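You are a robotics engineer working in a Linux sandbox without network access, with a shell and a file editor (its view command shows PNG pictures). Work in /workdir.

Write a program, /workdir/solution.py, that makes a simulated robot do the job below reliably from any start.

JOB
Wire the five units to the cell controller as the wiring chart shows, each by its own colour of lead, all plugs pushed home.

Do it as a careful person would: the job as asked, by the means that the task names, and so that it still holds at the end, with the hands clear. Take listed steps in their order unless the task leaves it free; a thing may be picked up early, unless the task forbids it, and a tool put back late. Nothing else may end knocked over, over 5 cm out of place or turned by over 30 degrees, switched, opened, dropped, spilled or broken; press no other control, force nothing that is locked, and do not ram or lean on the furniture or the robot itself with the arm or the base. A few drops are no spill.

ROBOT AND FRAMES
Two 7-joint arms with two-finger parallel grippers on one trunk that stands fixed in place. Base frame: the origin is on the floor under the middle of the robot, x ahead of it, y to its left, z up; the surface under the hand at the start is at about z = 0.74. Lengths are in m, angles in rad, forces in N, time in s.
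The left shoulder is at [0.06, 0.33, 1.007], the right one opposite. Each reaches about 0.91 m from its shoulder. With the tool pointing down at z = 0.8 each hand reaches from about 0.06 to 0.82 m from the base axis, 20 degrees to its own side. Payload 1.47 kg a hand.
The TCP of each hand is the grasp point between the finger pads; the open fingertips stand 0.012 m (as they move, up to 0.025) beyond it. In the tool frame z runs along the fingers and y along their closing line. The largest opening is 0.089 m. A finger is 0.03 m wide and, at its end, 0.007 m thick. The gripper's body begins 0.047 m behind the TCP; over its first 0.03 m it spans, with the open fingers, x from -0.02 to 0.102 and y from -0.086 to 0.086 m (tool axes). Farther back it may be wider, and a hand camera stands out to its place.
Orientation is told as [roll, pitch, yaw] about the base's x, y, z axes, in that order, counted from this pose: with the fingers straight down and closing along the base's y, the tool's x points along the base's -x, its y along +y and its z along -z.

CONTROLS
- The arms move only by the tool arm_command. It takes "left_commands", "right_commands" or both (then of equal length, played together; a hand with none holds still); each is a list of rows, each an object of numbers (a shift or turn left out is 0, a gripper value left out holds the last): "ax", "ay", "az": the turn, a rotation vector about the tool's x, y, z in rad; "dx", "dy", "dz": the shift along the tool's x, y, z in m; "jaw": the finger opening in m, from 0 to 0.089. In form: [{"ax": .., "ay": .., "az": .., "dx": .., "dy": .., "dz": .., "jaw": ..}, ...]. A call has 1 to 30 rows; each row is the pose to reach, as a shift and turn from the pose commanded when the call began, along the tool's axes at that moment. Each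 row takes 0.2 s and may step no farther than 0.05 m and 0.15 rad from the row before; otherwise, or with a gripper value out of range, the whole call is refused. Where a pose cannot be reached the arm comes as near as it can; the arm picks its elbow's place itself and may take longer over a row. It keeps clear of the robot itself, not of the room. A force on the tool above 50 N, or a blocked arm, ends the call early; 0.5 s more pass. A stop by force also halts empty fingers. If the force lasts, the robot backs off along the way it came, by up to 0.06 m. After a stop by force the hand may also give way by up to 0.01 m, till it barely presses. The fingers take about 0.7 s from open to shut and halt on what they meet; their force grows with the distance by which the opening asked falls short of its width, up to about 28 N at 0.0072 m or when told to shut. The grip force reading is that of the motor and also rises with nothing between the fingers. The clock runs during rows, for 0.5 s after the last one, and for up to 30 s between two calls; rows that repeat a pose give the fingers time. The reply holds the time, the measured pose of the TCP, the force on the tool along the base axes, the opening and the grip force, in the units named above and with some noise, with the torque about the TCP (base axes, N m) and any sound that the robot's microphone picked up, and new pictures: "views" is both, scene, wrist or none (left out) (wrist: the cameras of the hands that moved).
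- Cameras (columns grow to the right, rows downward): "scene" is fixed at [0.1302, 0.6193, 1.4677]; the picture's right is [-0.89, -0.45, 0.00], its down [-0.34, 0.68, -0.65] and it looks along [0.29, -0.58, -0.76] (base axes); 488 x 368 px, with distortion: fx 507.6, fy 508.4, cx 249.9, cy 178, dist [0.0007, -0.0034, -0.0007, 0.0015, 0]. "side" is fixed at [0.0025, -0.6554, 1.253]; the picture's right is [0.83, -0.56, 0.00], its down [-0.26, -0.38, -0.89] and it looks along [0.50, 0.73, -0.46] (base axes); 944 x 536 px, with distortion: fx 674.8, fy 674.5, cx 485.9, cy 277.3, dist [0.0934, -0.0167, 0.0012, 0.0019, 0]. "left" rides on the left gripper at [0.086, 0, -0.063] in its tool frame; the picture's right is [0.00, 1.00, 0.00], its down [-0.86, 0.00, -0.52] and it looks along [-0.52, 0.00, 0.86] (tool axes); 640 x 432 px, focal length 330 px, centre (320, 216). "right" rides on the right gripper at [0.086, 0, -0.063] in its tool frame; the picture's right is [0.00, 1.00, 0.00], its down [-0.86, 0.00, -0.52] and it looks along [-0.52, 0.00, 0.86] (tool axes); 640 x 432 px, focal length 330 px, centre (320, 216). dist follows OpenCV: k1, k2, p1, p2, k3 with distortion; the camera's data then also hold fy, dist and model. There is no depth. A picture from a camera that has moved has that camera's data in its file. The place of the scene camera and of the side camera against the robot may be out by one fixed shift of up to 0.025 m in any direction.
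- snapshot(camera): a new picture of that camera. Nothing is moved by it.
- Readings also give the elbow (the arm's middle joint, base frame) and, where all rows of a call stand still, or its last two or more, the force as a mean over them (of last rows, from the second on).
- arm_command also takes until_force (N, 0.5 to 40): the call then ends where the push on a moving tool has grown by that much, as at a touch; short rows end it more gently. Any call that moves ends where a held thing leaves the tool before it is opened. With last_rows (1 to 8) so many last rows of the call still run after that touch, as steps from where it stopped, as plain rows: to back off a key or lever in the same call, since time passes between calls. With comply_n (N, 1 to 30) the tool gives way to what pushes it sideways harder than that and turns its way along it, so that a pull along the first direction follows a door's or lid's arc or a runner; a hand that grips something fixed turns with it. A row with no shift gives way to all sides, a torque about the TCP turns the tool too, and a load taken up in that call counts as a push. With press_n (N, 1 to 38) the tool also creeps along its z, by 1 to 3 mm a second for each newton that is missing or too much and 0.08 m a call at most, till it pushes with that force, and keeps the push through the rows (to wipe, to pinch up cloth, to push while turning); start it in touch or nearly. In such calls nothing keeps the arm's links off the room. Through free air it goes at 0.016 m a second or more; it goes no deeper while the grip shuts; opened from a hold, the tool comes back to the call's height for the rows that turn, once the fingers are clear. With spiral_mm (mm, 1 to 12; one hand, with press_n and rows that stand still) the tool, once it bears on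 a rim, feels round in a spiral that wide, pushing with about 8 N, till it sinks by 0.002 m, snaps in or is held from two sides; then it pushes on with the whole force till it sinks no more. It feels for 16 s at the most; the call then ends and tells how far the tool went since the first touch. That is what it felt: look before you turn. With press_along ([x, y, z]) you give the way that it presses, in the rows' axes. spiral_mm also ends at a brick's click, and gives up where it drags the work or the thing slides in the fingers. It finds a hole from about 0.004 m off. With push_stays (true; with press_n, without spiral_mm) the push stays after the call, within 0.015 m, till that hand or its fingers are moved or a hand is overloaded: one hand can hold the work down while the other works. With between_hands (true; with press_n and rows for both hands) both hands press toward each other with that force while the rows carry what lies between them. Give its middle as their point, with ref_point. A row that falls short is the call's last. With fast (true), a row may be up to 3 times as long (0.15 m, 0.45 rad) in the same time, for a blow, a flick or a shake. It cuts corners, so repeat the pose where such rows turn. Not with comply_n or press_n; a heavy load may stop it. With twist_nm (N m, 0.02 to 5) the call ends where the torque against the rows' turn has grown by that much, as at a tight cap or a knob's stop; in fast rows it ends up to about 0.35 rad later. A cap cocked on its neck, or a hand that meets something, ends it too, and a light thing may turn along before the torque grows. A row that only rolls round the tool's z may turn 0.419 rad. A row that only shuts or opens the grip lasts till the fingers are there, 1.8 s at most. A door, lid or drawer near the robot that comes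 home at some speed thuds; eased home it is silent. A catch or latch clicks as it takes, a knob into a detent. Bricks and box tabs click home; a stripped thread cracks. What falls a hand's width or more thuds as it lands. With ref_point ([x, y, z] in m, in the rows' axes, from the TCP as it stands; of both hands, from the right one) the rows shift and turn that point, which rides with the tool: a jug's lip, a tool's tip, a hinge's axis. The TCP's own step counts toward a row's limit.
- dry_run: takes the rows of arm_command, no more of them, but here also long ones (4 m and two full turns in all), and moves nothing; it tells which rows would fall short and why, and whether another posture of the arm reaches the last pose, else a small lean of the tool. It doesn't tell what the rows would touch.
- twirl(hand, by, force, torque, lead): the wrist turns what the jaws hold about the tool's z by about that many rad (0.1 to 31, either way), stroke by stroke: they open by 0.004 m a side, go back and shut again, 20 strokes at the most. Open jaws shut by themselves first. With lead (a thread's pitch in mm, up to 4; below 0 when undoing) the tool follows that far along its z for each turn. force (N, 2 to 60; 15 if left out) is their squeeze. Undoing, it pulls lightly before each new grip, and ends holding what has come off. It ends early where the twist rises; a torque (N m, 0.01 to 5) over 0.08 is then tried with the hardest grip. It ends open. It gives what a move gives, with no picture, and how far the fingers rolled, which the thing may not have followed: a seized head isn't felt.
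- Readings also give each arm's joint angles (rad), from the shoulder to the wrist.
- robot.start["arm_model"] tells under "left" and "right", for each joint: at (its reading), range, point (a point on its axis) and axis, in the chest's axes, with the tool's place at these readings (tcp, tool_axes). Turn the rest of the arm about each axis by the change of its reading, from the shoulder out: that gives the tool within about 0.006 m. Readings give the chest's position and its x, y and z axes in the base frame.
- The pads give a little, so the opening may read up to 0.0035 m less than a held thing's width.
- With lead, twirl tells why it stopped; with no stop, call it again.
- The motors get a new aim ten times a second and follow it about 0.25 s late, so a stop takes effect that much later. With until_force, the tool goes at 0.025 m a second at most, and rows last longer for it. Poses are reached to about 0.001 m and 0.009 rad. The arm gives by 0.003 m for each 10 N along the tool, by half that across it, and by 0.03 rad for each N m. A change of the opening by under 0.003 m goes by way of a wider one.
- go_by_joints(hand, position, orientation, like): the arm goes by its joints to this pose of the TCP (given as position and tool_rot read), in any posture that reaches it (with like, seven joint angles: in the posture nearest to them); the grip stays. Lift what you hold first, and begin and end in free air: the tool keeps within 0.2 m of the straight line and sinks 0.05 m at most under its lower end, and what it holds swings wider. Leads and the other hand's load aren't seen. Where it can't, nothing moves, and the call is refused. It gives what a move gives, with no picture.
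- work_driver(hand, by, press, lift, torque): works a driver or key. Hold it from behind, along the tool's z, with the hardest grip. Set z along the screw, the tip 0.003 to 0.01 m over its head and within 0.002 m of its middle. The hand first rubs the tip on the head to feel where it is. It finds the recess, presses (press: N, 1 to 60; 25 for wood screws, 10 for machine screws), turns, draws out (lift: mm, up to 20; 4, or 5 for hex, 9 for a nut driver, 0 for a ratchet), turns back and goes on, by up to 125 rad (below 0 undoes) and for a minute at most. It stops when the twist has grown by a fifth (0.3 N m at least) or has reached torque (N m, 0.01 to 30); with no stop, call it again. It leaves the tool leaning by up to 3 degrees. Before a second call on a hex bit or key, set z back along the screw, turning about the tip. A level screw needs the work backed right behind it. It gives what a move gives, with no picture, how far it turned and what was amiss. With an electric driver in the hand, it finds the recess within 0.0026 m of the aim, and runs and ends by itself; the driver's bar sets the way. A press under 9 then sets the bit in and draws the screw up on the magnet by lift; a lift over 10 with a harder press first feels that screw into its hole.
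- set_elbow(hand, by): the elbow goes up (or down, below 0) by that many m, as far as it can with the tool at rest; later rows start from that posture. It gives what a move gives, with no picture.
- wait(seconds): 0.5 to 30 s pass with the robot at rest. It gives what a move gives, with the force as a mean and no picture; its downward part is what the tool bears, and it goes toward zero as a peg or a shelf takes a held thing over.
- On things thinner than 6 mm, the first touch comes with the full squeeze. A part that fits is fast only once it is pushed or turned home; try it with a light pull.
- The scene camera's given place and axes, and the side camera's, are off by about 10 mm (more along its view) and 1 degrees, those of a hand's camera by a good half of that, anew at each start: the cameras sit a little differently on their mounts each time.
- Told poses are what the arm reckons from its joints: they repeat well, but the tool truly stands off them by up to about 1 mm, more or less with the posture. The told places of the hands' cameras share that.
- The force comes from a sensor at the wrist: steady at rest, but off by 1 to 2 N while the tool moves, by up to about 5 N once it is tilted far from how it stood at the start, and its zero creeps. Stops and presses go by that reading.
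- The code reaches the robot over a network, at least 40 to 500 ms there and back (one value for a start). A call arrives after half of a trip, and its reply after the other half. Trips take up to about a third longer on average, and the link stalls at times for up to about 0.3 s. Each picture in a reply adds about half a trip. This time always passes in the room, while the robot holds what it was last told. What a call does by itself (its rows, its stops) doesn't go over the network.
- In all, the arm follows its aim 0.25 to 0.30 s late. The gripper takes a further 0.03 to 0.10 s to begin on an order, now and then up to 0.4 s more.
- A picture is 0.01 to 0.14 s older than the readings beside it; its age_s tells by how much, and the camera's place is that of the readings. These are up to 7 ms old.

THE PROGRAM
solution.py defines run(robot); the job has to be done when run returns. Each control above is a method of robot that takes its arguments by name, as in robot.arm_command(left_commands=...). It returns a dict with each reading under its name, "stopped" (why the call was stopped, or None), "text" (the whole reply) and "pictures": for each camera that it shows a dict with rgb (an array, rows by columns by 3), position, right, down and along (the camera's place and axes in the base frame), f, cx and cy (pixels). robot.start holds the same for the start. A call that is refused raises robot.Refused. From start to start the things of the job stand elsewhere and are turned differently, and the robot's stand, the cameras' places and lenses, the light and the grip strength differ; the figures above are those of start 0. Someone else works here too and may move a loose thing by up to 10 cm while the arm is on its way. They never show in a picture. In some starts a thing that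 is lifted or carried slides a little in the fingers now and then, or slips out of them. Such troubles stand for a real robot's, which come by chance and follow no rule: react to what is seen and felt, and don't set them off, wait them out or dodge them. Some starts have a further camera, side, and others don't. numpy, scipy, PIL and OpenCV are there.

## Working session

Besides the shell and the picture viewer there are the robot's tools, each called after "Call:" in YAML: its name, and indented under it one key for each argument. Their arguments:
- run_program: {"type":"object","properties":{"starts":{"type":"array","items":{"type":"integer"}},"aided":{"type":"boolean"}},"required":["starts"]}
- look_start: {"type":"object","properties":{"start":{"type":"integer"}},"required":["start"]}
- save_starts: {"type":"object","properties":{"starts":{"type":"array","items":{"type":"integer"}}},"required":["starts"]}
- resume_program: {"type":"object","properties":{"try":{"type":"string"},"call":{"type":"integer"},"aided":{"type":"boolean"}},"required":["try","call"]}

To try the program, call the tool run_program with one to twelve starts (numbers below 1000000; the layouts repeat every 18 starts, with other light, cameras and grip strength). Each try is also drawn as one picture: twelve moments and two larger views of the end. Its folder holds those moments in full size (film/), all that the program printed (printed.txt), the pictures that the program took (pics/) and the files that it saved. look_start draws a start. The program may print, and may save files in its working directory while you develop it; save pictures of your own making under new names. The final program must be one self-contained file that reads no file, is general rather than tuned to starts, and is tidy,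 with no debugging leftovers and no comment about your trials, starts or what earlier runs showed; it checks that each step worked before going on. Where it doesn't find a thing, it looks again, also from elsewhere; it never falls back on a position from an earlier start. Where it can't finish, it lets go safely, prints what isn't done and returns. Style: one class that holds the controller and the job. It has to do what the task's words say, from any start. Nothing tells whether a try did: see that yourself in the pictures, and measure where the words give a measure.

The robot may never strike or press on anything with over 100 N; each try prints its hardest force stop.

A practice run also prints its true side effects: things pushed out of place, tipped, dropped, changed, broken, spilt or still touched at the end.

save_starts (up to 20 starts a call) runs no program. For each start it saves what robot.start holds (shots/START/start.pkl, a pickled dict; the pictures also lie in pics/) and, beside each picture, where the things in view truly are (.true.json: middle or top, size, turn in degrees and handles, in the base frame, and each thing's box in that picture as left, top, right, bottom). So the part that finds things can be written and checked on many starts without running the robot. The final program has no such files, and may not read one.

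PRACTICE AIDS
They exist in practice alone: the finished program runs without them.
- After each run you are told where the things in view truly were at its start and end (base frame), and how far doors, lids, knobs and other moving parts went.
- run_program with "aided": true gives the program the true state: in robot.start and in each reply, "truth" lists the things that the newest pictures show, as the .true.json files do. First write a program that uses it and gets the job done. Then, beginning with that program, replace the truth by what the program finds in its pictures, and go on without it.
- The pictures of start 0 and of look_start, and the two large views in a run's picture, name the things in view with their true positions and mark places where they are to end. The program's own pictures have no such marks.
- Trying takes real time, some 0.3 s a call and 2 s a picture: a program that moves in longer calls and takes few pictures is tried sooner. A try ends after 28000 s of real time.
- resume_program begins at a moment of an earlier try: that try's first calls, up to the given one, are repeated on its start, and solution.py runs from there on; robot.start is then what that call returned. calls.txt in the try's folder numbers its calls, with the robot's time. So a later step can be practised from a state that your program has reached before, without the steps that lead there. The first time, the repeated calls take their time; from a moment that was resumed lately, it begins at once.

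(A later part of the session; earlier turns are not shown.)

```bash
cd /workdir; ls runs | tail -30; ls runs/023_start7014; cat runs/023_start7014/printed.txt; wc -l src/*.py solution.py
```

```text
020_start3020
020_start3022
021_start3006
021_start3007
021_start3013
021_start3019
021_start3021
021_start3023
021_start52018
021_start52020
021_start52022
021_start52027
021_start52030
021_start52032
022_start3023
022_start52018
022_start52020
022_start52032
023_start7003
023_start7006
023_start7008
023_start7010
023_start7011
023_start7012
023_start7013
023_start7014
023_start7016
023_start7017
023_start7018
023_start7019
calls.txt
film
film.png
pics
printed.txt
solution.py
A red plug is laid down again.
A red plug is laid down again.
A red plug is laid down again.
A red plug is laid down again.
A red plug is laid down again.
A red plug is laid down again.
A white plug is pushed again.
A white plug is pushed again.
A white plug is pushed again.
A red plug is laid down again.
A red plug is laid down again.
A red plug is laid down again.
A red plug is laid down again.
A red plug is laid down again.
A red plug is laid down again.
The left hand could not take a red plug.
Not done: a white plug may not be home.
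   289 src/0_head.py
   117 src/1_vision.py
   136 src/2_motion.py
    55 src/3_survey.py
    25 src/4_chart.py
   182 src/5_table.py
   239 src/6_hands.py
   184 src/7_job.py
     4 src/9_run.py
    43 src/devbase.py
    20 src/exp1.py
    88 src/exp2.py
    46 src/exp3.py
    55 src/exp4.py
    20 src/exp5.py
    83 src/exp6.py
  1231 solution.py
  2817 total
```

View /workdir/runs/023_start7014/film.png

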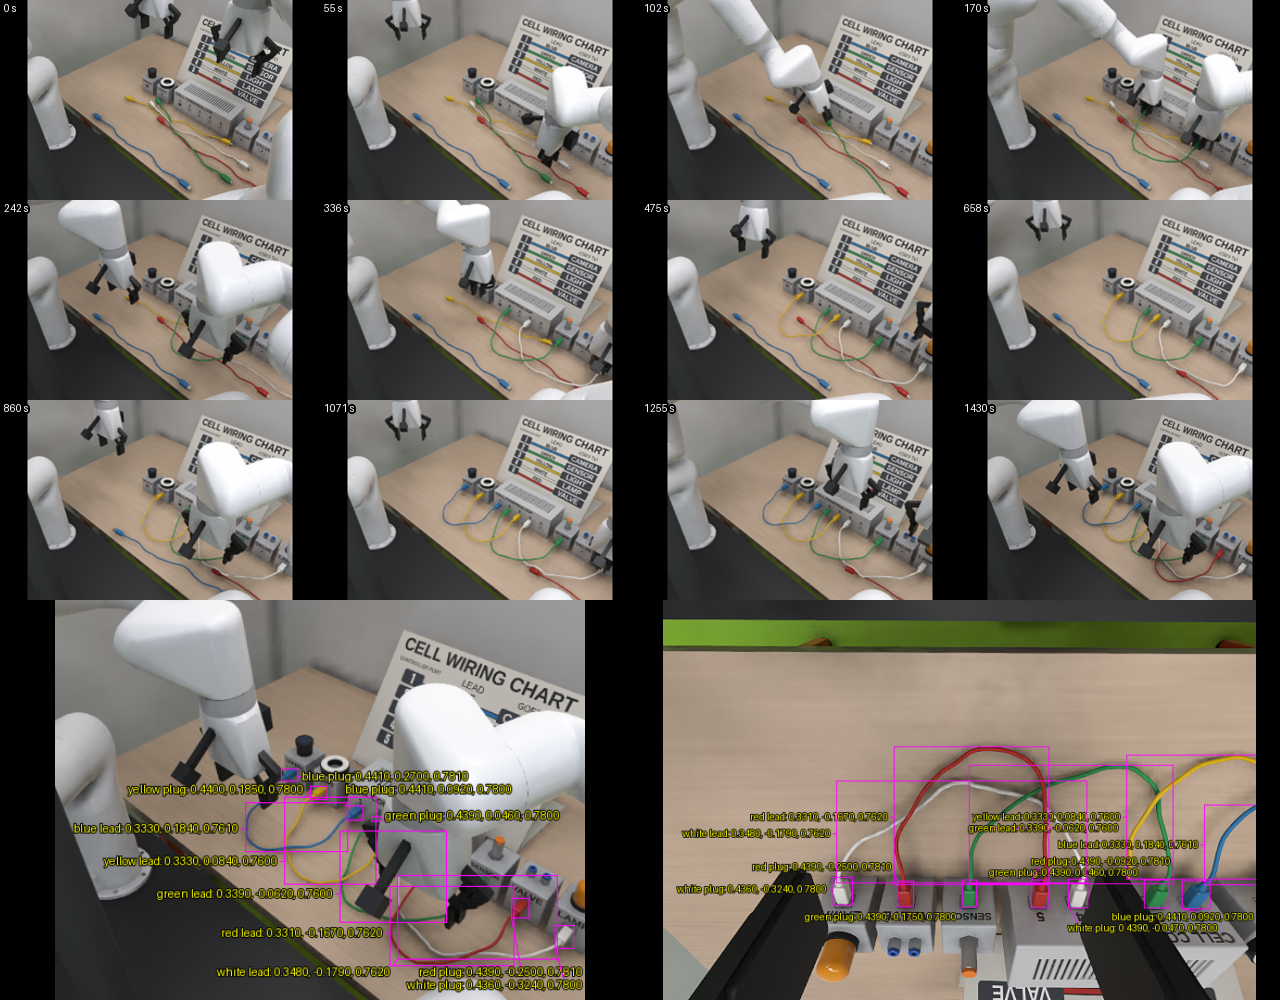

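```bash
cd /workdir; cat src/7_job.py src/9_run.py
```

```text
    # ----------------------------------------------------------------- the job

    def wire(self, lead, grasps):
        """Take a lead by its loose plugs and put them in, the one nearer the middle first."""
        order = sorted(grasps, key=lambda hand: abs(lead.sockets[hand].at[1] - self.middle))
        first, last = order[0], order[-1]
        before = {hand: np.array([self.face - 0.07, lead.sockets[hand].at[1], CARRY_Z, 0, 0, 0]) for hand in grasps}
        waiting = dict(before)
        if first != last:
            waiting[last] = shifted(before[last], y=HANDS[last] * lack(abs(before[last][1] - before[first][1]), 0.24))
        if not self.pick_up(grasps, waiting):
            return
        lifted = {hand: shifted(backed(self.aim[hand], 0.065), y=-0.008 * HANDS[hand] * (first != last))
                  for hand in grasps}
        if self.feel(lifted, 4) and self.feel(waiting, 4):
            if self.insert(first, lead.sockets[first]) and first != last:
                self.move({first: np.r_[self.face - 0.1, before[first][1] + 0.16 * HANDS[first], CLEAR_Z,
                                        0, 0, 0.3 * HANDS[first]]})
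                if self.feel({last: before[last]}, 4):
                    self.insert(last, lead.sockets[last])
        if self.held:
            lead.setbacks += 1
            self.put_back(lead, lifted)

    def push_again(self, lead, hand):
        """Grip a plug that stands proud of its socket, and push it home."""
        socket = lead.sockets[hand]
        socket.pushes += 1
        print(f"A {lead.colour} plug is pushed again.")
        grasp = Record(plug=socket.plug, pose=np.r_[socket.plug.at - [0.004, 0, 0.004], 0, 0, 0],
                       offset=np.array([-0.004, 0, -0.004]), jaw=CROSSWISE, width=0.0152, lean=0.0)
        self.park(other(hand))
        self.swing(hand, np.r_[self.face - 0.11, grasp.pose[1], SWING_Z, 0, 0, 0])
        if not (self.move({hand: np.r_[grasp.pose[:2], CLEAR_Z, 0, 0, 0]}, jaw=grasp.jaw) and self.take(hand, grasp)):
            self.let_go(hand)
        elif not (self.push_in(hand, socket, 3) or self.insert(hand, socket)):
            self.put_back(lead, {hand: self.aim[hand]})

    def put_back(self, lead, lifted):
        """Lay down the plugs that did not go in: where they came from, or else within reach of the other end."""
        for hand in list(self.held):
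            print(f"A {lead.colour} plug {'is laid down again' if self.holds(hand) else 'slipped from the fingers'}.")
            if not self.holds(hand):
                self.let_go(hand)
        goals = {hand: lifted[hand] for hand in self.held}
        for hand in goals:
            if other(hand) not in goals:
                self.park(other(hand))
            if lead.sockets[other(hand)].filled:
                spots = self.rate_spots(lead, hand, self.aim[hand][:2], self.far_end(lead, hand))
                spot = self.best_spot(hand, self.held[hand], spots)
                goals[hand] = self.bringing(hand, spot.at + 0.06 * UP, spot.angles)
        if goals:
            self.feel(goals, 4)
        for hand in goals:
            self.set_down(hand)

    def shift(self, lead, grasps, spot):
        """Move one plug of a lead to a spot, carrying it just over the other plugs."""
        hand, = grasps
        lead.setbacks += 0.5
        lead.shifts[spot.role] += 1
        if self.pick_up(grasps, {hand: np.r_[spot.at, spot.angles]}):
            if self.feel({hand: backed(self.aim[hand], 0.022)}, 4):
                self.feel({hand: self.bringing(hand, spot.at + 0.02 * UP, spot.angles)}, 3)
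            self.set_down(hand)

    def roles(self, lead):
        """The loose plugs of a lead, by the hands that are to put them in."""
        hands = [hand for hand, socket in lead.sockets.items() if not socket.filled]
        if len(hands) > len(lead.loose) == 1 and np.sin(lead.loose[0].heading) < 0:
            hands.reverse()
        return dict(zip(hands, lead.loose))

    def far_end(self, lead, role):
        """Where the cable ends that leaves the plug of a role."""
        plugs, socket = self.roles(lead), lead.sockets[other(role)]
        if socket.filled:
            return socket.at[:2] - [0.07, 0]
        if other(role) in plugs:
            return plugs[other(role)].at[:2]
        points = np.r_[lead.trace, [plugs[role].at - 0.1 * turn(*plugs[role].pose[3:])[:, 0]]]
        return points[np.linalg.norm(points - plugs[role].at, axis=1).argmax(), :2]

    def plan(self, lead):
        """The next step for a lead: to wire it if that is easy, else to move a plug so that it will be."""
        plugs = self.roles(lead)
        grasps = {hand: best for hand, plug in plugs.items() for best in self.side_grasps(hand, lead, plug)[:1]}
        if len(grasps) + lead.anchored == 2:
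            hanging = self.obstacles(lead).hanging
            troubles = [grasp.cost + 0.5 * self.tangle(hand, lead, grasp.plug.at[None, :2], hanging)[0]
                        for hand, grasp in grasps.items()]
            apart = lead.anchored or grasps["left"].pose[1] - grasps["right"].pose[1] > 0.28
            if apart and max(troubles) < 0.25 + 0.25 * lead.setbacks:
                return functools.partial(self.wire, lead, grasps)
        options = []
        for role, plug in plugs.items():
            spots = self.rate_spots(lead, role, plug.at[:2], self.far_end(lead, role))
            for hand in HANDS:
                for grasp in self.side_grasps(hand, lead, plug)[:1] + self.end_grasps(hand, lead, plug):
                    spot = self.best_spot(hand, grasp, spots)
                    cost = grasp.cost + spot.cost + 0.2 * (hand != role) + 0.3 * lead.shifts[role]
                    options.append((cost, {hand: grasp}, spot))
        if options:
            return functools.partial(self.shift, lead, *min(options, key=lambda option: option[0])[1:])
        return None

    def hang(self, lead):
        """The loop in which a lead will hang once it is wired, seen from above."""
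        left, right = [socket.at[1] for socket in lead.sockets.values()]
        across = np.cos(np.linspace(0, np.pi, 400))
        depth = np.sqrt(lack((left - right) ** 2, (0.93 * LEAD_SPAN) ** 2)) / 2
        out = depth * (1 - np.abs(across) ** 2.5) ** 0.4
        return np.c_[self.face - out, (left + right + (left - right) * across) / 2]

    def best_order(self, leads):
        """The order of wiring in which the fewest leads are lifted from under others or get hung over."""
        tangles = {(earlier.colour, later.colour, hand):
                   self.tangle(hand, later, plug.at[None, :2], self.hang(earlier))[0]
                   for earlier in self.leads for later in leads for hand, plug in self.roles(later).items()}

        def cost(order):
            total, wired = 0.0, [lead.colour for lead in self.leads if all(lead is not each for each in leads)]
            for rank, lead in enumerate(order):
                left, right = [min(0.6, max([0] + [tangles.get((colour, lead.colour, hand), 0) for colour in wired]))
                               for hand in HANDS]
                total += left + right + 3 * left * right
                total += 0.5 * sum((lead.colour, earlier.colour) in self.crossings for earlier in order[:rank])
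                urgency = (0.5 * (lead.anchored or lead is self.in_work) - 0.4 * lack(1.5, lead.setbacks)
                           + 3 * np.mean([plug.at[0] for plug in lead.loose] or [0]))
                total += rank * urgency
                wired.append(lead.colour)
            return total

        return min(itertools.permutations(leads), key=cost)

    def next_step(self):
        """The step for the lead that comes first in the best order, or for the next one that can be taken."""
        for lead in self.leads:
            for hand, socket in lead.sockets.items():
                if socket.filled and socket.proud and socket.pushes < 3:
                    return functools.partial(self.push_again, lead, hand)
        for lead in self.best_order(self.unwired()):
            step = self.plan(lead)
            if step:
                self.in_work = lead
                return step
        return None

    def unwired(self):
        return [lead for lead in self.leads if not all(socket.filled for socket in lead.sockets.values())]

    def work(self):
        """Read the chart; then take one step at a time, and look at the whole table after each."""
        for hand, side in HANDS.items():
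            self.swing(hand, np.array([0.36, 0.22 * side, 1.0, 0, 0, 0]))
        self.read_chart(self.survey())
        self.look()
        for _ in range(ROUNDS):
            step = self.next_step()
            if not step:
                break
            step()
            self.look()

    def report(self):
        """Print what is not done."""
        faults = [f"the {lead.colour} lead is not wired" for lead in self.unwired()]
        faults += [f"a {lead.colour} plug may not be home"
                   for lead in self.leads for socket in lead.sockets.values() if socket.proud]
        if faults or not self.leads:
            print(f"Not done: {'; '.join(faults) or 'no lead is wired'}.")
        else:
            print("All leads are wired as the chart shows.")

    def run(self):
        """Do the job. Whatever comes of it, end with empty hands and tell what is not done."""
        try:
            self.work()
        except (RuntimeError, ValueError, self.robot.Refused) as trouble:
            print(f"Stopped: {trouble}.")
            for hand in list(self.held):
                self.set_down(hand)
        self.report()


def run(robot):
    Wiring(robot).run()
```

```bash
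cd /workdir; cat src/0_head.py src/2_motion.py
```

```text
"""Wire five units to the cell controller as the wiring chart shows.

The hand cameras find the sockets, read the chart and map the leads on the table. Each lead is taken by both
plugs, one in each hand, and the plugs are pressed in till they snap. A plug that cannot be taken where it lies
is first laid somewhere better. The next step is always chosen from a fresh look at the table.
"""
import functools
import itertools
from types import SimpleNamespace as Record

import cv2
import numpy as np
from scipy import ndimage
from scipy.optimize import least_squares, linear_sum_assignment
from scipy.spatial import cKDTree
from scipy.spatial.transform import Rotation

# A hand's pose is [x, y, z, roll, pitch, yaw] of the point between its fingertips.
HANDS = {"left": 1, "right": -1}
TIP = 0.0245                    # fingertips beyond the TCP, with the jaws nearly shut
WRIST = 0.2715                  # wrist behind the fingertips
SHOULDER = np.array([0.06, 0.33, 1.007])
REACH = (0.205, 0.715)          # wrist from shoulder
TWIST = (-0.75, 5.7)            # a hand's outward yaw against its arm
POSTURE = np.array([1.4, -0.9, -1.2, 2.25, -0.8, 1.35, -2.5])   # elbow out, which gives the wrist room to turn
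OPEN, LENGTHWISE, CROSSWISE, SHUT = 0.089, 0.04, 0.022, 0.0

TABLE = 0.74
SOCKET_Z = TABLE + 0.04
CARRY_Z = TABLE + 0.085
CLEAR_Z = TABLE + 0.14
SWING_Z = TABLE + 0.22
LEAD_SPAN = 0.43                # from plug to plug, stretched out
PLUG_HALF = np.array([0.015, 0.0075, 0.0075])
UP = np.array([0.0, 0.0, 1.0])
ROUNDS = 40                     # steps before the job is given up

# Each colour of lead as chroma() gives it against the table.
TONES = {"red": (0.56, 0.32), "yellow": (0.06, 0.60), "green": (-0.50, 0.03), "blue": (-0.27, -0.54),
         "white": (-0.062, -0.112)}
CELL = 0.002                    # the map of the table
LEVELS = (0.003, 0.009, 0.015, 0.021, 0.027, 0.033, 0.039)

# Poses from which the left hand's camera looks. All but the overviews count from the middle of the boxes' front.
OVERVIEWS = [(0.40, 0.14, 1.03, 0, -0.68, 0), (0.32, 0.22, 0.97, 0, -0.2, 0)]
CLOSE_UPS = [(-0.10, 0.15, 0.90, 0, -0.25, 0.6), (-0.10, 0.19, 0.90, 0, -0.25, -0.4),
             (-0.09, 0.13, 0.87, 0, -0.4, 0), (-0.09, 0.24, 0.87, 0, -0.4, 0)]
CHART_LOOKS = [(-0.10, 0.13, 1.03, 0, -0.75, 0), (-0.08, 0.20, 0.95, 0, -0.45, 0)]
LOOKOUTS = [(-0.04, 0.14, 0.95, 0, 0.45, 0.1), (-0.14, 0.32, 0.97, 0, 0.25, 0.25), (-0.23, 0.16, 0.93, 0, -0.1, 0)]

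# Blocks round a socket: their front from the socket's, their half width and their top over the table.
CONTROLLER = [(0, 0.031, 0.092)]
UNIT = [(0, 0.031, 0.07), (0.004, 0.026, 0.087), (0.013, 0.02, 0.115)]
SEATED_PLUG = [(-0.042, 0.008, 0.048)]

# The gripper's half width, at heights over its fingertips, with the jaws around a plug.
GRIPPER = np.array([(0.0195, 0.0), (0.026, 0.02), (0.0375, 0.055), (0.058, 0.064), (0.063, 0.068), (0.063, 0.11)])


# -------------------------------------------------------------------- geometry

def turn(roll, pitch, yaw):
    return Rotation.from_euler("xyz", [roll, pitch, yaw]).as_matrix()


def tool_axes(pose):
    return turn(*pose[3:]) * [-1, 1, -1]


def other(hand):
    return "left" if hand == "right" else "right"


def outward(hand, heading):
    """A heading as the yaw that this hand comes to by turning outward."""
    return HANDS[hand] * ((HANDS[hand] * heading + 1.2) % (2 * np.pi) - 1.2)


def backed(pose, distance):
    """A pose drawn back along the fingers."""
    return shifted(pose, *(-distance * tool_axes(pose)[:, 2]))


def shifted(pose, x=0.0, y=0.0, z=0.0):
    return pose + [x, y, z, 0, 0, 0]


def seat(socket):
    """Where the middle of a plug is when it is home in a socket."""
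    return socket.at - [PLUG_HALF[0], 0, 0]


@functools.lru_cache(None)
def gripper_skin(jaw):
    """Points on the gripper and its camera, in tool axes from between the fingertips."""
    heights = np.arange(0, 0.11, 0.004)
    widths = np.interp(heights, GRIPPER[:, 1], GRIPPER[:, 0]) + (jaw - CROSSWISE) / 2
    sides = [(x * (0.015 if h < 0.055 else 0.02), y * w, -h)
             for w, h in zip(widths, heights) for x in (-1, 0, 1) for y in (-1, 1)]
    camera = [(x, y, -0.0715) for x in (0.06, 0.08, 0.102) for y in (-0.03, 0, 0.03)]
    return np.array(sides + camera)


def clearance(points, spots):
    """How far spots of the table are from the nearest of some points."""
    return cKDTree(np.r_[points[:, :2], [[9.0, 9.0]]]).query(spots[..., :2])[0]


def under_fingers(grasp, points):
    """Whether the fingers would come down on these points."""
    local = (points - grasp.pose[:3]) @ turn(0, 0, grasp.pose[5])
    return (np.abs(local[:, :2]) < [0.017, grasp.jaw / 2 + 0.009]).all(1).sum() > 2


def lack(room, wanted):
    """By how much the room falls short of what is wanted."""
    return np.maximum(wanted - room, 0)


# -------------------------------------------------------------------- pictures

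def project(view, points):
    """Pixel coordinates of points given in the base frame."""
    seen = (points - view.at) @ view.axes
    return view.f * seen[..., :2] / np.maximum(seen[..., 2:], 1e-3) + view.centre


def cast(view, pixels, axis, value):
    """Where the rays through pixels meet the plane on which that coordinate has that value."""
    flat = (np.asarray(pixels, float) - view.centre) / view.f
    rays = np.concatenate([flat, np.ones_like(flat[..., :1])], -1) @ view.axes.T
    return view.at + rays * ((value - view.at[axis]) / rays[..., axis, None])


def sample(image, pixels):
    pixels = pixels.astype(np.float32)
    return cv2.remap(image, pixels[..., 0], pixels[..., 1], cv2.INTER_LINEAR,
                     borderMode=cv2.BORDER_REPLICATE)


def in_frame(view, pixels):
    height, width = view.rgb.shape[:2]
    return ((pixels >= 0) & (pixels <= [width - 1, height - 1])).all(-1)


def chroma(rgb, reference):
    """The hue and depth of colours against a reference, as points in a plane, and their brightness."""
    shares = rgb / reference
    brightness = shares.mean(-1)
    plane = np.array([[0.707, 0.408], [-0.707, 0.408], [0, -0.816]], np.float32)
    return shares @ plane / (brightness[..., None] + 0.05), brightness


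def grown(mask, radius):
    """A mask widened by that many pixels."""
    disc = cv2.getStructuringElement(cv2.MORPH_ELLIPSE, (2 * radius + 1,) * 2)
    return cv2.dilate(mask.astype(np.uint8), disc) > 0


def count_pieces(mask):
    """How many separate patches a mask has, specks aside."""
    return (cv2.connectedComponentsWithStats(mask.astype(np.uint8))[2][1:, cv2.CC_STAT_AREA] > 7).sum()


# --------------------------------------------------------------------- sockets

def face_grid(half_width, half_height, step):
    """Offsets that cover a patch of a box's front, as the robot reads it."""
    across, down = round(half_width / step), round(half_height / step)
    z, y = np.mgrid[down:-down - 1:-1, across:-across - 1:-1] * step
    return np.dstack([0 * y, y, z])


@functools.lru_cache(None)
def socket_stencil(flat, blur_across, blur_down):
    """A socket's hole and printed outline at 0.5 mm a pixel; the blurs are in 0.1 mm."""
    down, across = np.abs(np.mgrid[-118:119, -128:129]) * 0.1
    hole = (across < 6.7) & (down < 4.7) if flat else np.hypot(across, down) < 3.25
    outline = np.abs(np.maximum(across - 10.3, down - 9.1)) < 0.3
    drawn = 1 - np.maximum(hole, 0.8 * outline).astype(np.float32)
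    return cv2.GaussianBlur(drawn, (0, 0), blur_across, sigmaY=blur_down)[3::5, 3::5].copy()


def match_socket(view, near, scale=1.0):
    """The best match of a socket on the upright plane through a point."""
    step = 0.0005
    best = Record(score=0.0)
    pixels = project(view, near + scale * face_grid(0.0165, 0.0155, step))
    if not in_frame(view, pixels[[0, 0, -1, -1], [0, -1, 0, -1]]).all():
        return best
    patch = sample(view.grey, pixels)
    middle = np.array(patch.shape) // 2
    spans = [np.linalg.norm(pixels[tuple(middle + d)] - pixels[tuple(middle)]) for d in ([0, 1], [1, 0])]
    blurs = [int(np.clip(round(3.5 / span), 1, 30)) for span in spans]
    for flat in (False, True):
        scores = cv2.matchTemplate(patch, socket_stencil(flat, *blurs), cv2.TM_CCOEFF_NORMED)
        _, score, _, (i, j) = cv2.minMaxLoc(scores)
        if 0 < min(i, j) and max(i, j) < len(scores) - 1 and score > best.score:
            offset = [k - len(scores) // 2 + (a - c) / (2 * (a - 2 * b + c) - 1e-9)
                      for k, (a, b, c) in ((i, scores[j, i - 1:i + 2]), (j, scores[j - 1:j + 2, i]))]
            best = Record(score=score, flat=flat, view=view,
                          pixel=project(view, near - scale * step * np.r_[0, offset]))
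    return best


def find_sockets(view):
    """All sockets that a view shows."""
    bright = np.log(view.grey + 8)
    found = []
    for size in (1.3, 2.6, 5.0):
        spot = cv2.GaussianBlur(bright, (0, 0), 2 * size) - cv2.GaussianBlur(bright, (0, 0), size)
        peaks = np.argwhere((spot == cv2.dilate(spot, np.ones((7, 7)))) & (spot > 0.06))
        for point in cast(view, peaks[:, ::-1], 2, SOCKET_Z):
            if view.at[0] + 0.05 < point[0] < 0.8 and abs(point[1]) < 0.8 and match_socket(view, point).score > 0.55:
                found += [match_socket(view, point, scale) for scale in (0.88, 0.94, 1.0, 1.06, 1.13)]
    kept = []
    for socket in sorted(found, key=lambda socket: -socket.score):
        if socket.score > 0.8 and all(np.linalg.norm(socket.pixel - known.pixel) > 10 for known in kept):
            kept.append(socket)
    return kept


# ------------------------------------------------------------------- the chart

def find_bars(picture):
    """The left and right ends of the chart's coloured bars in an upright picture."""
    tone, brightness = chroma(picture, np.median(picture, (0, 1)))
    depth = np.linalg.norm(tone, axis=2)
    bars = {}
    for colour, full in TONES.items():
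        shown = (tone @ full > 0.85 * depth * np.linalg.norm(full)) & (depth > 0.3) & (brightness > 0.25)
        count, pieces, stats, _ = cv2.connectedComponentsWithStats(shown.astype(np.uint8))
        if colour != "white" and count > 1 and stats[1:, cv2.CC_STAT_WIDTH].max() > 80:
            rows, columns = np.nonzero(pieces == 1 + stats[1:, cv2.CC_STAT_WIDTH].argmax())
            ends = [columns.min(), columns.max()]
            bars[colour] = np.c_[ends, np.polyval(np.polyfit(columns, rows, 1), ends)]
    return bars


def word_shape(ink):
    """A word cut out along its letters' extent, and scaled so that the product of two words is their likeness."""
    rows, columns = [np.flatnonzero(profile > share * profile.max())
                     for profile, share in ((ink.mean(1), 0.45), (ink.max(0), 0.5))]
    if min(len(rows), len(columns)) < 4:
        return np.zeros(96 * 16)
    word = cv2.resize(ink[rows[0]:rows[-1] + 1, columns[0]:columns[-1] + 1], (96, 16), interpolation=cv2.INTER_AREA)
    word = cv2.GaussianBlur(word, (0, 0), 1.2)
    word = (word - word.mean(1, keepdims=True)).ravel()
    return word / (np.linalg.norm(word) + 1e-9)


def unit_name(views, socket):
    """The word that is printed over a unit's socket, from the views that show it largest."""
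    points = socket.at + 0.019 * UP + face_grid(0.0275, 0.0075, 0.00025)
    patches = []
    for view in views:
        pixels = project(view, points)
        if in_frame(view, pixels).all():
            patch = sample(view.grey, pixels)
            paper = np.percentile(patch, 80, axis=0)
            if paper.min() > 0.45 * paper.max():
                area = cv2.contourArea(pixels[[0, 0, -1, -1], [0, -1, -1, 0]].astype(np.float32))
                patches.append((area, lack(patch, np.percentile(patch, 70, axis=1, keepdims=True)).astype(np.float32)))
    patches.sort(key=lambda patch: -patch[0])
    return sum((word_shape(ink) for _, ink in patches[:3]), np.zeros(96 * 16)) / max(1, len(patches[:3]))


def chart_readings(view, near):
    """The ways to read a chart that stands near a point: its rows' colours, and the word at the end of each."""
    pixels = project(view, near + face_grid(0.5, 0.19, 0.001))
    bars = find_bars(sample(view.rgb, pixels).astype(np.float32))
    if len(bars) < len(TONES) - 1:
        return
    for white_row in range(len(TONES)):
        colours = sorted(bars, key=lambda colour: bars[colour][:, 1].mean())
        colours.insert(white_row, "white")
        places = np.array([[(end, colours.index(colour)) for colour in bars for end in (0.0, 1.0)]])
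        ends = np.vstack(list(bars.values()))
        layout = cv2.findHomography(places, ends)[0]
        if layout is None or np.abs(cv2.perspectiveTransform(places, layout) - ends).max() > 4:
            continue
        words = []
        for row in range(len(colours)):
            badge = np.dstack(np.meshgrid(np.linspace(1.03, 1.67, 190), row + np.linspace(-0.52, 0.18, 40)))
            patch = sample(view.grey, sample(pixels.astype(np.float32), cv2.perspectiveTransform(badge, layout)))
            words.append(word_shape(lack(np.percentile(patch, 30), patch).astype(np.float32)))
        yield colours, np.array(words)


class Wiring:
    """The controller of both arms, and the job."""

    def __init__(self, robot):
        self.robot = robot
        self.state = robot.start
        self.aim = {hand: np.zeros(6) for hand in HANDS}        # the poses that are commanded
        self.aim.update({hand: self.pose(hand) for hand in HANDS})
        self.mount = {hand: np.zeros(6) for hand in HANDS}      # how far each camera is off its told place
        self.face = self.middle = None                          # x and y of the middle of the boxes' front
        self.edge, self.ends = -np.inf, (-np.inf, np.inf)       # x of the table's near edge, y of its ends
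        self.sockets = []
        self.leads = []
        self.crossings = set()                                  # colours of an upper and a lower lead
        self.held = {}                                          # the grasp of each hand that holds a plug
        self.misses = []                                        # places and openings of grasps that failed
        self.in_work = None                                     # the lead of the latest step

    # ------------------------------------------------------------------ moving

    def pose(self, hand):
        """The measured pose of a hand."""
        pose = np.r_[self.state[hand + "_position"], self.state[hand + "_tool_rot"]]
        pose[:3] += TIP * tool_axes(pose)[:, 2]
        pose[5] += 2 * np.pi * round((self.aim[hand][5] - pose[5]) / (2 * np.pi))
        return pose

    def rows(self, hand, path, jaw=None):
        """Poses as rows, which count from the pose that is commanded now."""
        start = tool_axes(self.aim[hand])
        rows = []
        for pose in path:
            axes = tool_axes(pose)
            shift = start.T @ (pose[:3] - self.aim[hand][:3] - TIP * (axes - start)[:, 2])
            values = np.r_[shift, Rotation.from_matrix(start.T @ axes).as_rotvec()]
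            rows.append(dict(zip(("dx", "dy", "dz", "ax", "ay", "az"), values.tolist())))
            if jaw is not None:
                rows[-1]["jaw"] = jaw
        return rows

    def move(self, goals, jaw=None, touch=None, step=0.04, rest=0):
        """Move hands straight to their goals, stopping at a touch of that force. True if they arrive."""
        ways = {hand: np.asarray(goal, float) - self.aim[hand] for hand, goal in goals.items()}
        count = int(max(max(np.linalg.norm(way[:3]) / step, np.abs(way[3:]).sum() / 0.14)
                        for way in ways.values())) + 1
        shares = np.minimum(np.arange(1, count + rest + 1) / count, 1)[:, None]
        paths = {hand: self.aim[hand] + shares * way for hand, way in ways.items()}
        options = {"until_force": touch} if touch else {}
        for first in range(0, len(shares), 21):
            parts = {hand: path[first:first + 21] for hand, path in paths.items()}
            rows = {hand + "_commands": self.rows(hand, part, jaw) for hand, part in parts.items()}
            self.state = self.robot.arm_command(**rows, **options)
            arrived = not self.state["stopped"]
            for hand, part in parts.items():
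                miss = self.pose(hand) - part[-1]
                off = max(np.linalg.norm(miss[:3]) / 0.003, np.abs(miss[3:]).max() / 0.02)
                self.aim[hand] = self.pose(hand) if self.state["stopped"] or off > 1 else part[-1]
                arrived &= off < 3
            if not arrived:
                return False
        return True

    def settle(self, hand, goal, **options):
        """Move a hand in free air, then take out what its pose is still off by."""
        arrived = self.move({hand: goal}, rest=1, **options)
        miss = self.pose(hand) - goal
        if arrived and (np.abs(miss[:3]).max() > 0.0007 or np.abs(miss[3:]).max() > 0.01):
            self.aim[hand] = self.pose(hand)
            arrived = self.move({hand: goal}, rest=1)
        return arrived

    def feel(self, goals, force, step=0.02):
        """Move gently, going on after a stop while that gains ground and the load stays low. True on arrival."""
        idle = np.array([self.state[hand + "_force"] for hand in goals])
        for _ in range(5):
            before = np.array([self.pose(hand) for hand in goals])
            if self.move(goals, touch=force, step=step):
                return True
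            gained = np.abs([self.pose(hand) for hand in goals] - before)[:, :3].max()
            load = np.linalg.norm([self.state[hand + "_force"] for hand in goals] - idle, axis=1).max()
            if gained < 0.003 or load > force or not all(map(self.holds, self.held)):
                break
        return False

    def holds(self, hand):
        """Whether a shut hand has a plug's body between its fingers."""
        return self.state[hand + "_gripper_width"] > 0.011

    def grip(self, hand, jaw):
        """Set a hand's jaws, and tell their opening."""
        self.move({hand: self.aim[hand]}, jaw=jaw, rest=1)
        return self.state[hand + "_gripper_width"]

    def swing(self, hand, goal):
        """Bring a raised hand to a pose, elbow out. It will have that posture again when it comes back there."""
        like = POSTURE + np.r_[np.zeros(6), HANDS[hand] * goal[5]]
        try:
            self.state = self.robot.go_by_joints(hand=hand, position=backed(goal, TIP)[:3].tolist(),
                                                 orientation=goal[3:].tolist(), like=like.tolist())
        except self.robot.Refused:
            self.move({hand: goal})
        else:
            self.aim[hand] = goal
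            self.aim[hand] = self.pose(hand)

    # ----------------------------------------------------------------- cameras

    def view(self, hand):
        """A new picture from a hand's camera."""
        picture = self.robot.snapshot(camera=hand)["pictures"][hand]
        rgb = np.ascontiguousarray(picture["rgb"])
        view = Record(hand=hand, rgb=rgb, grey=cv2.cvtColor(rgb, cv2.COLOR_RGB2GRAY).astype(np.float32),
                      f=picture["f"], centre=np.array([picture["cx"], picture["cy"]]) - 0.5,
                      told_at=np.array(picture["position"]), pose=self.pose(hand),
                      told_axes=np.array([picture[name] for name in ("right", "down", "along")]).T)
        return self.mounted(view, self.mount[hand])

    @staticmethod
    def mounted(view, mount):
        """Place a view by how its camera sits on its mount."""
        view.at = view.told_at + view.told_axes @ mount[:3]
        view.axes = view.told_axes @ Rotation.from_rotvec(mount[3:]).as_matrix()
        return view

    def views_from(self, stations, origin=(0.0, 0.0), hands=tuple(HANDS)):
        """Pictures from poses given for the left hand, counted from an origin; the right mirrors them."""
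        views = []
        for station in stations:
            goals = {hand: shifted(np.array(station) * [1, HANDS[hand], 1, HANDS[hand], 1, HANDS[hand]], *origin)
                     for hand in hands}
            if not self.move(goals, jaw=OPEN, rest=1):
                for hand, goal in goals.items():
                    self.move({hand: goal}, rest=1)
            views += [self.view(hand) for hand in hands]
        return views
```

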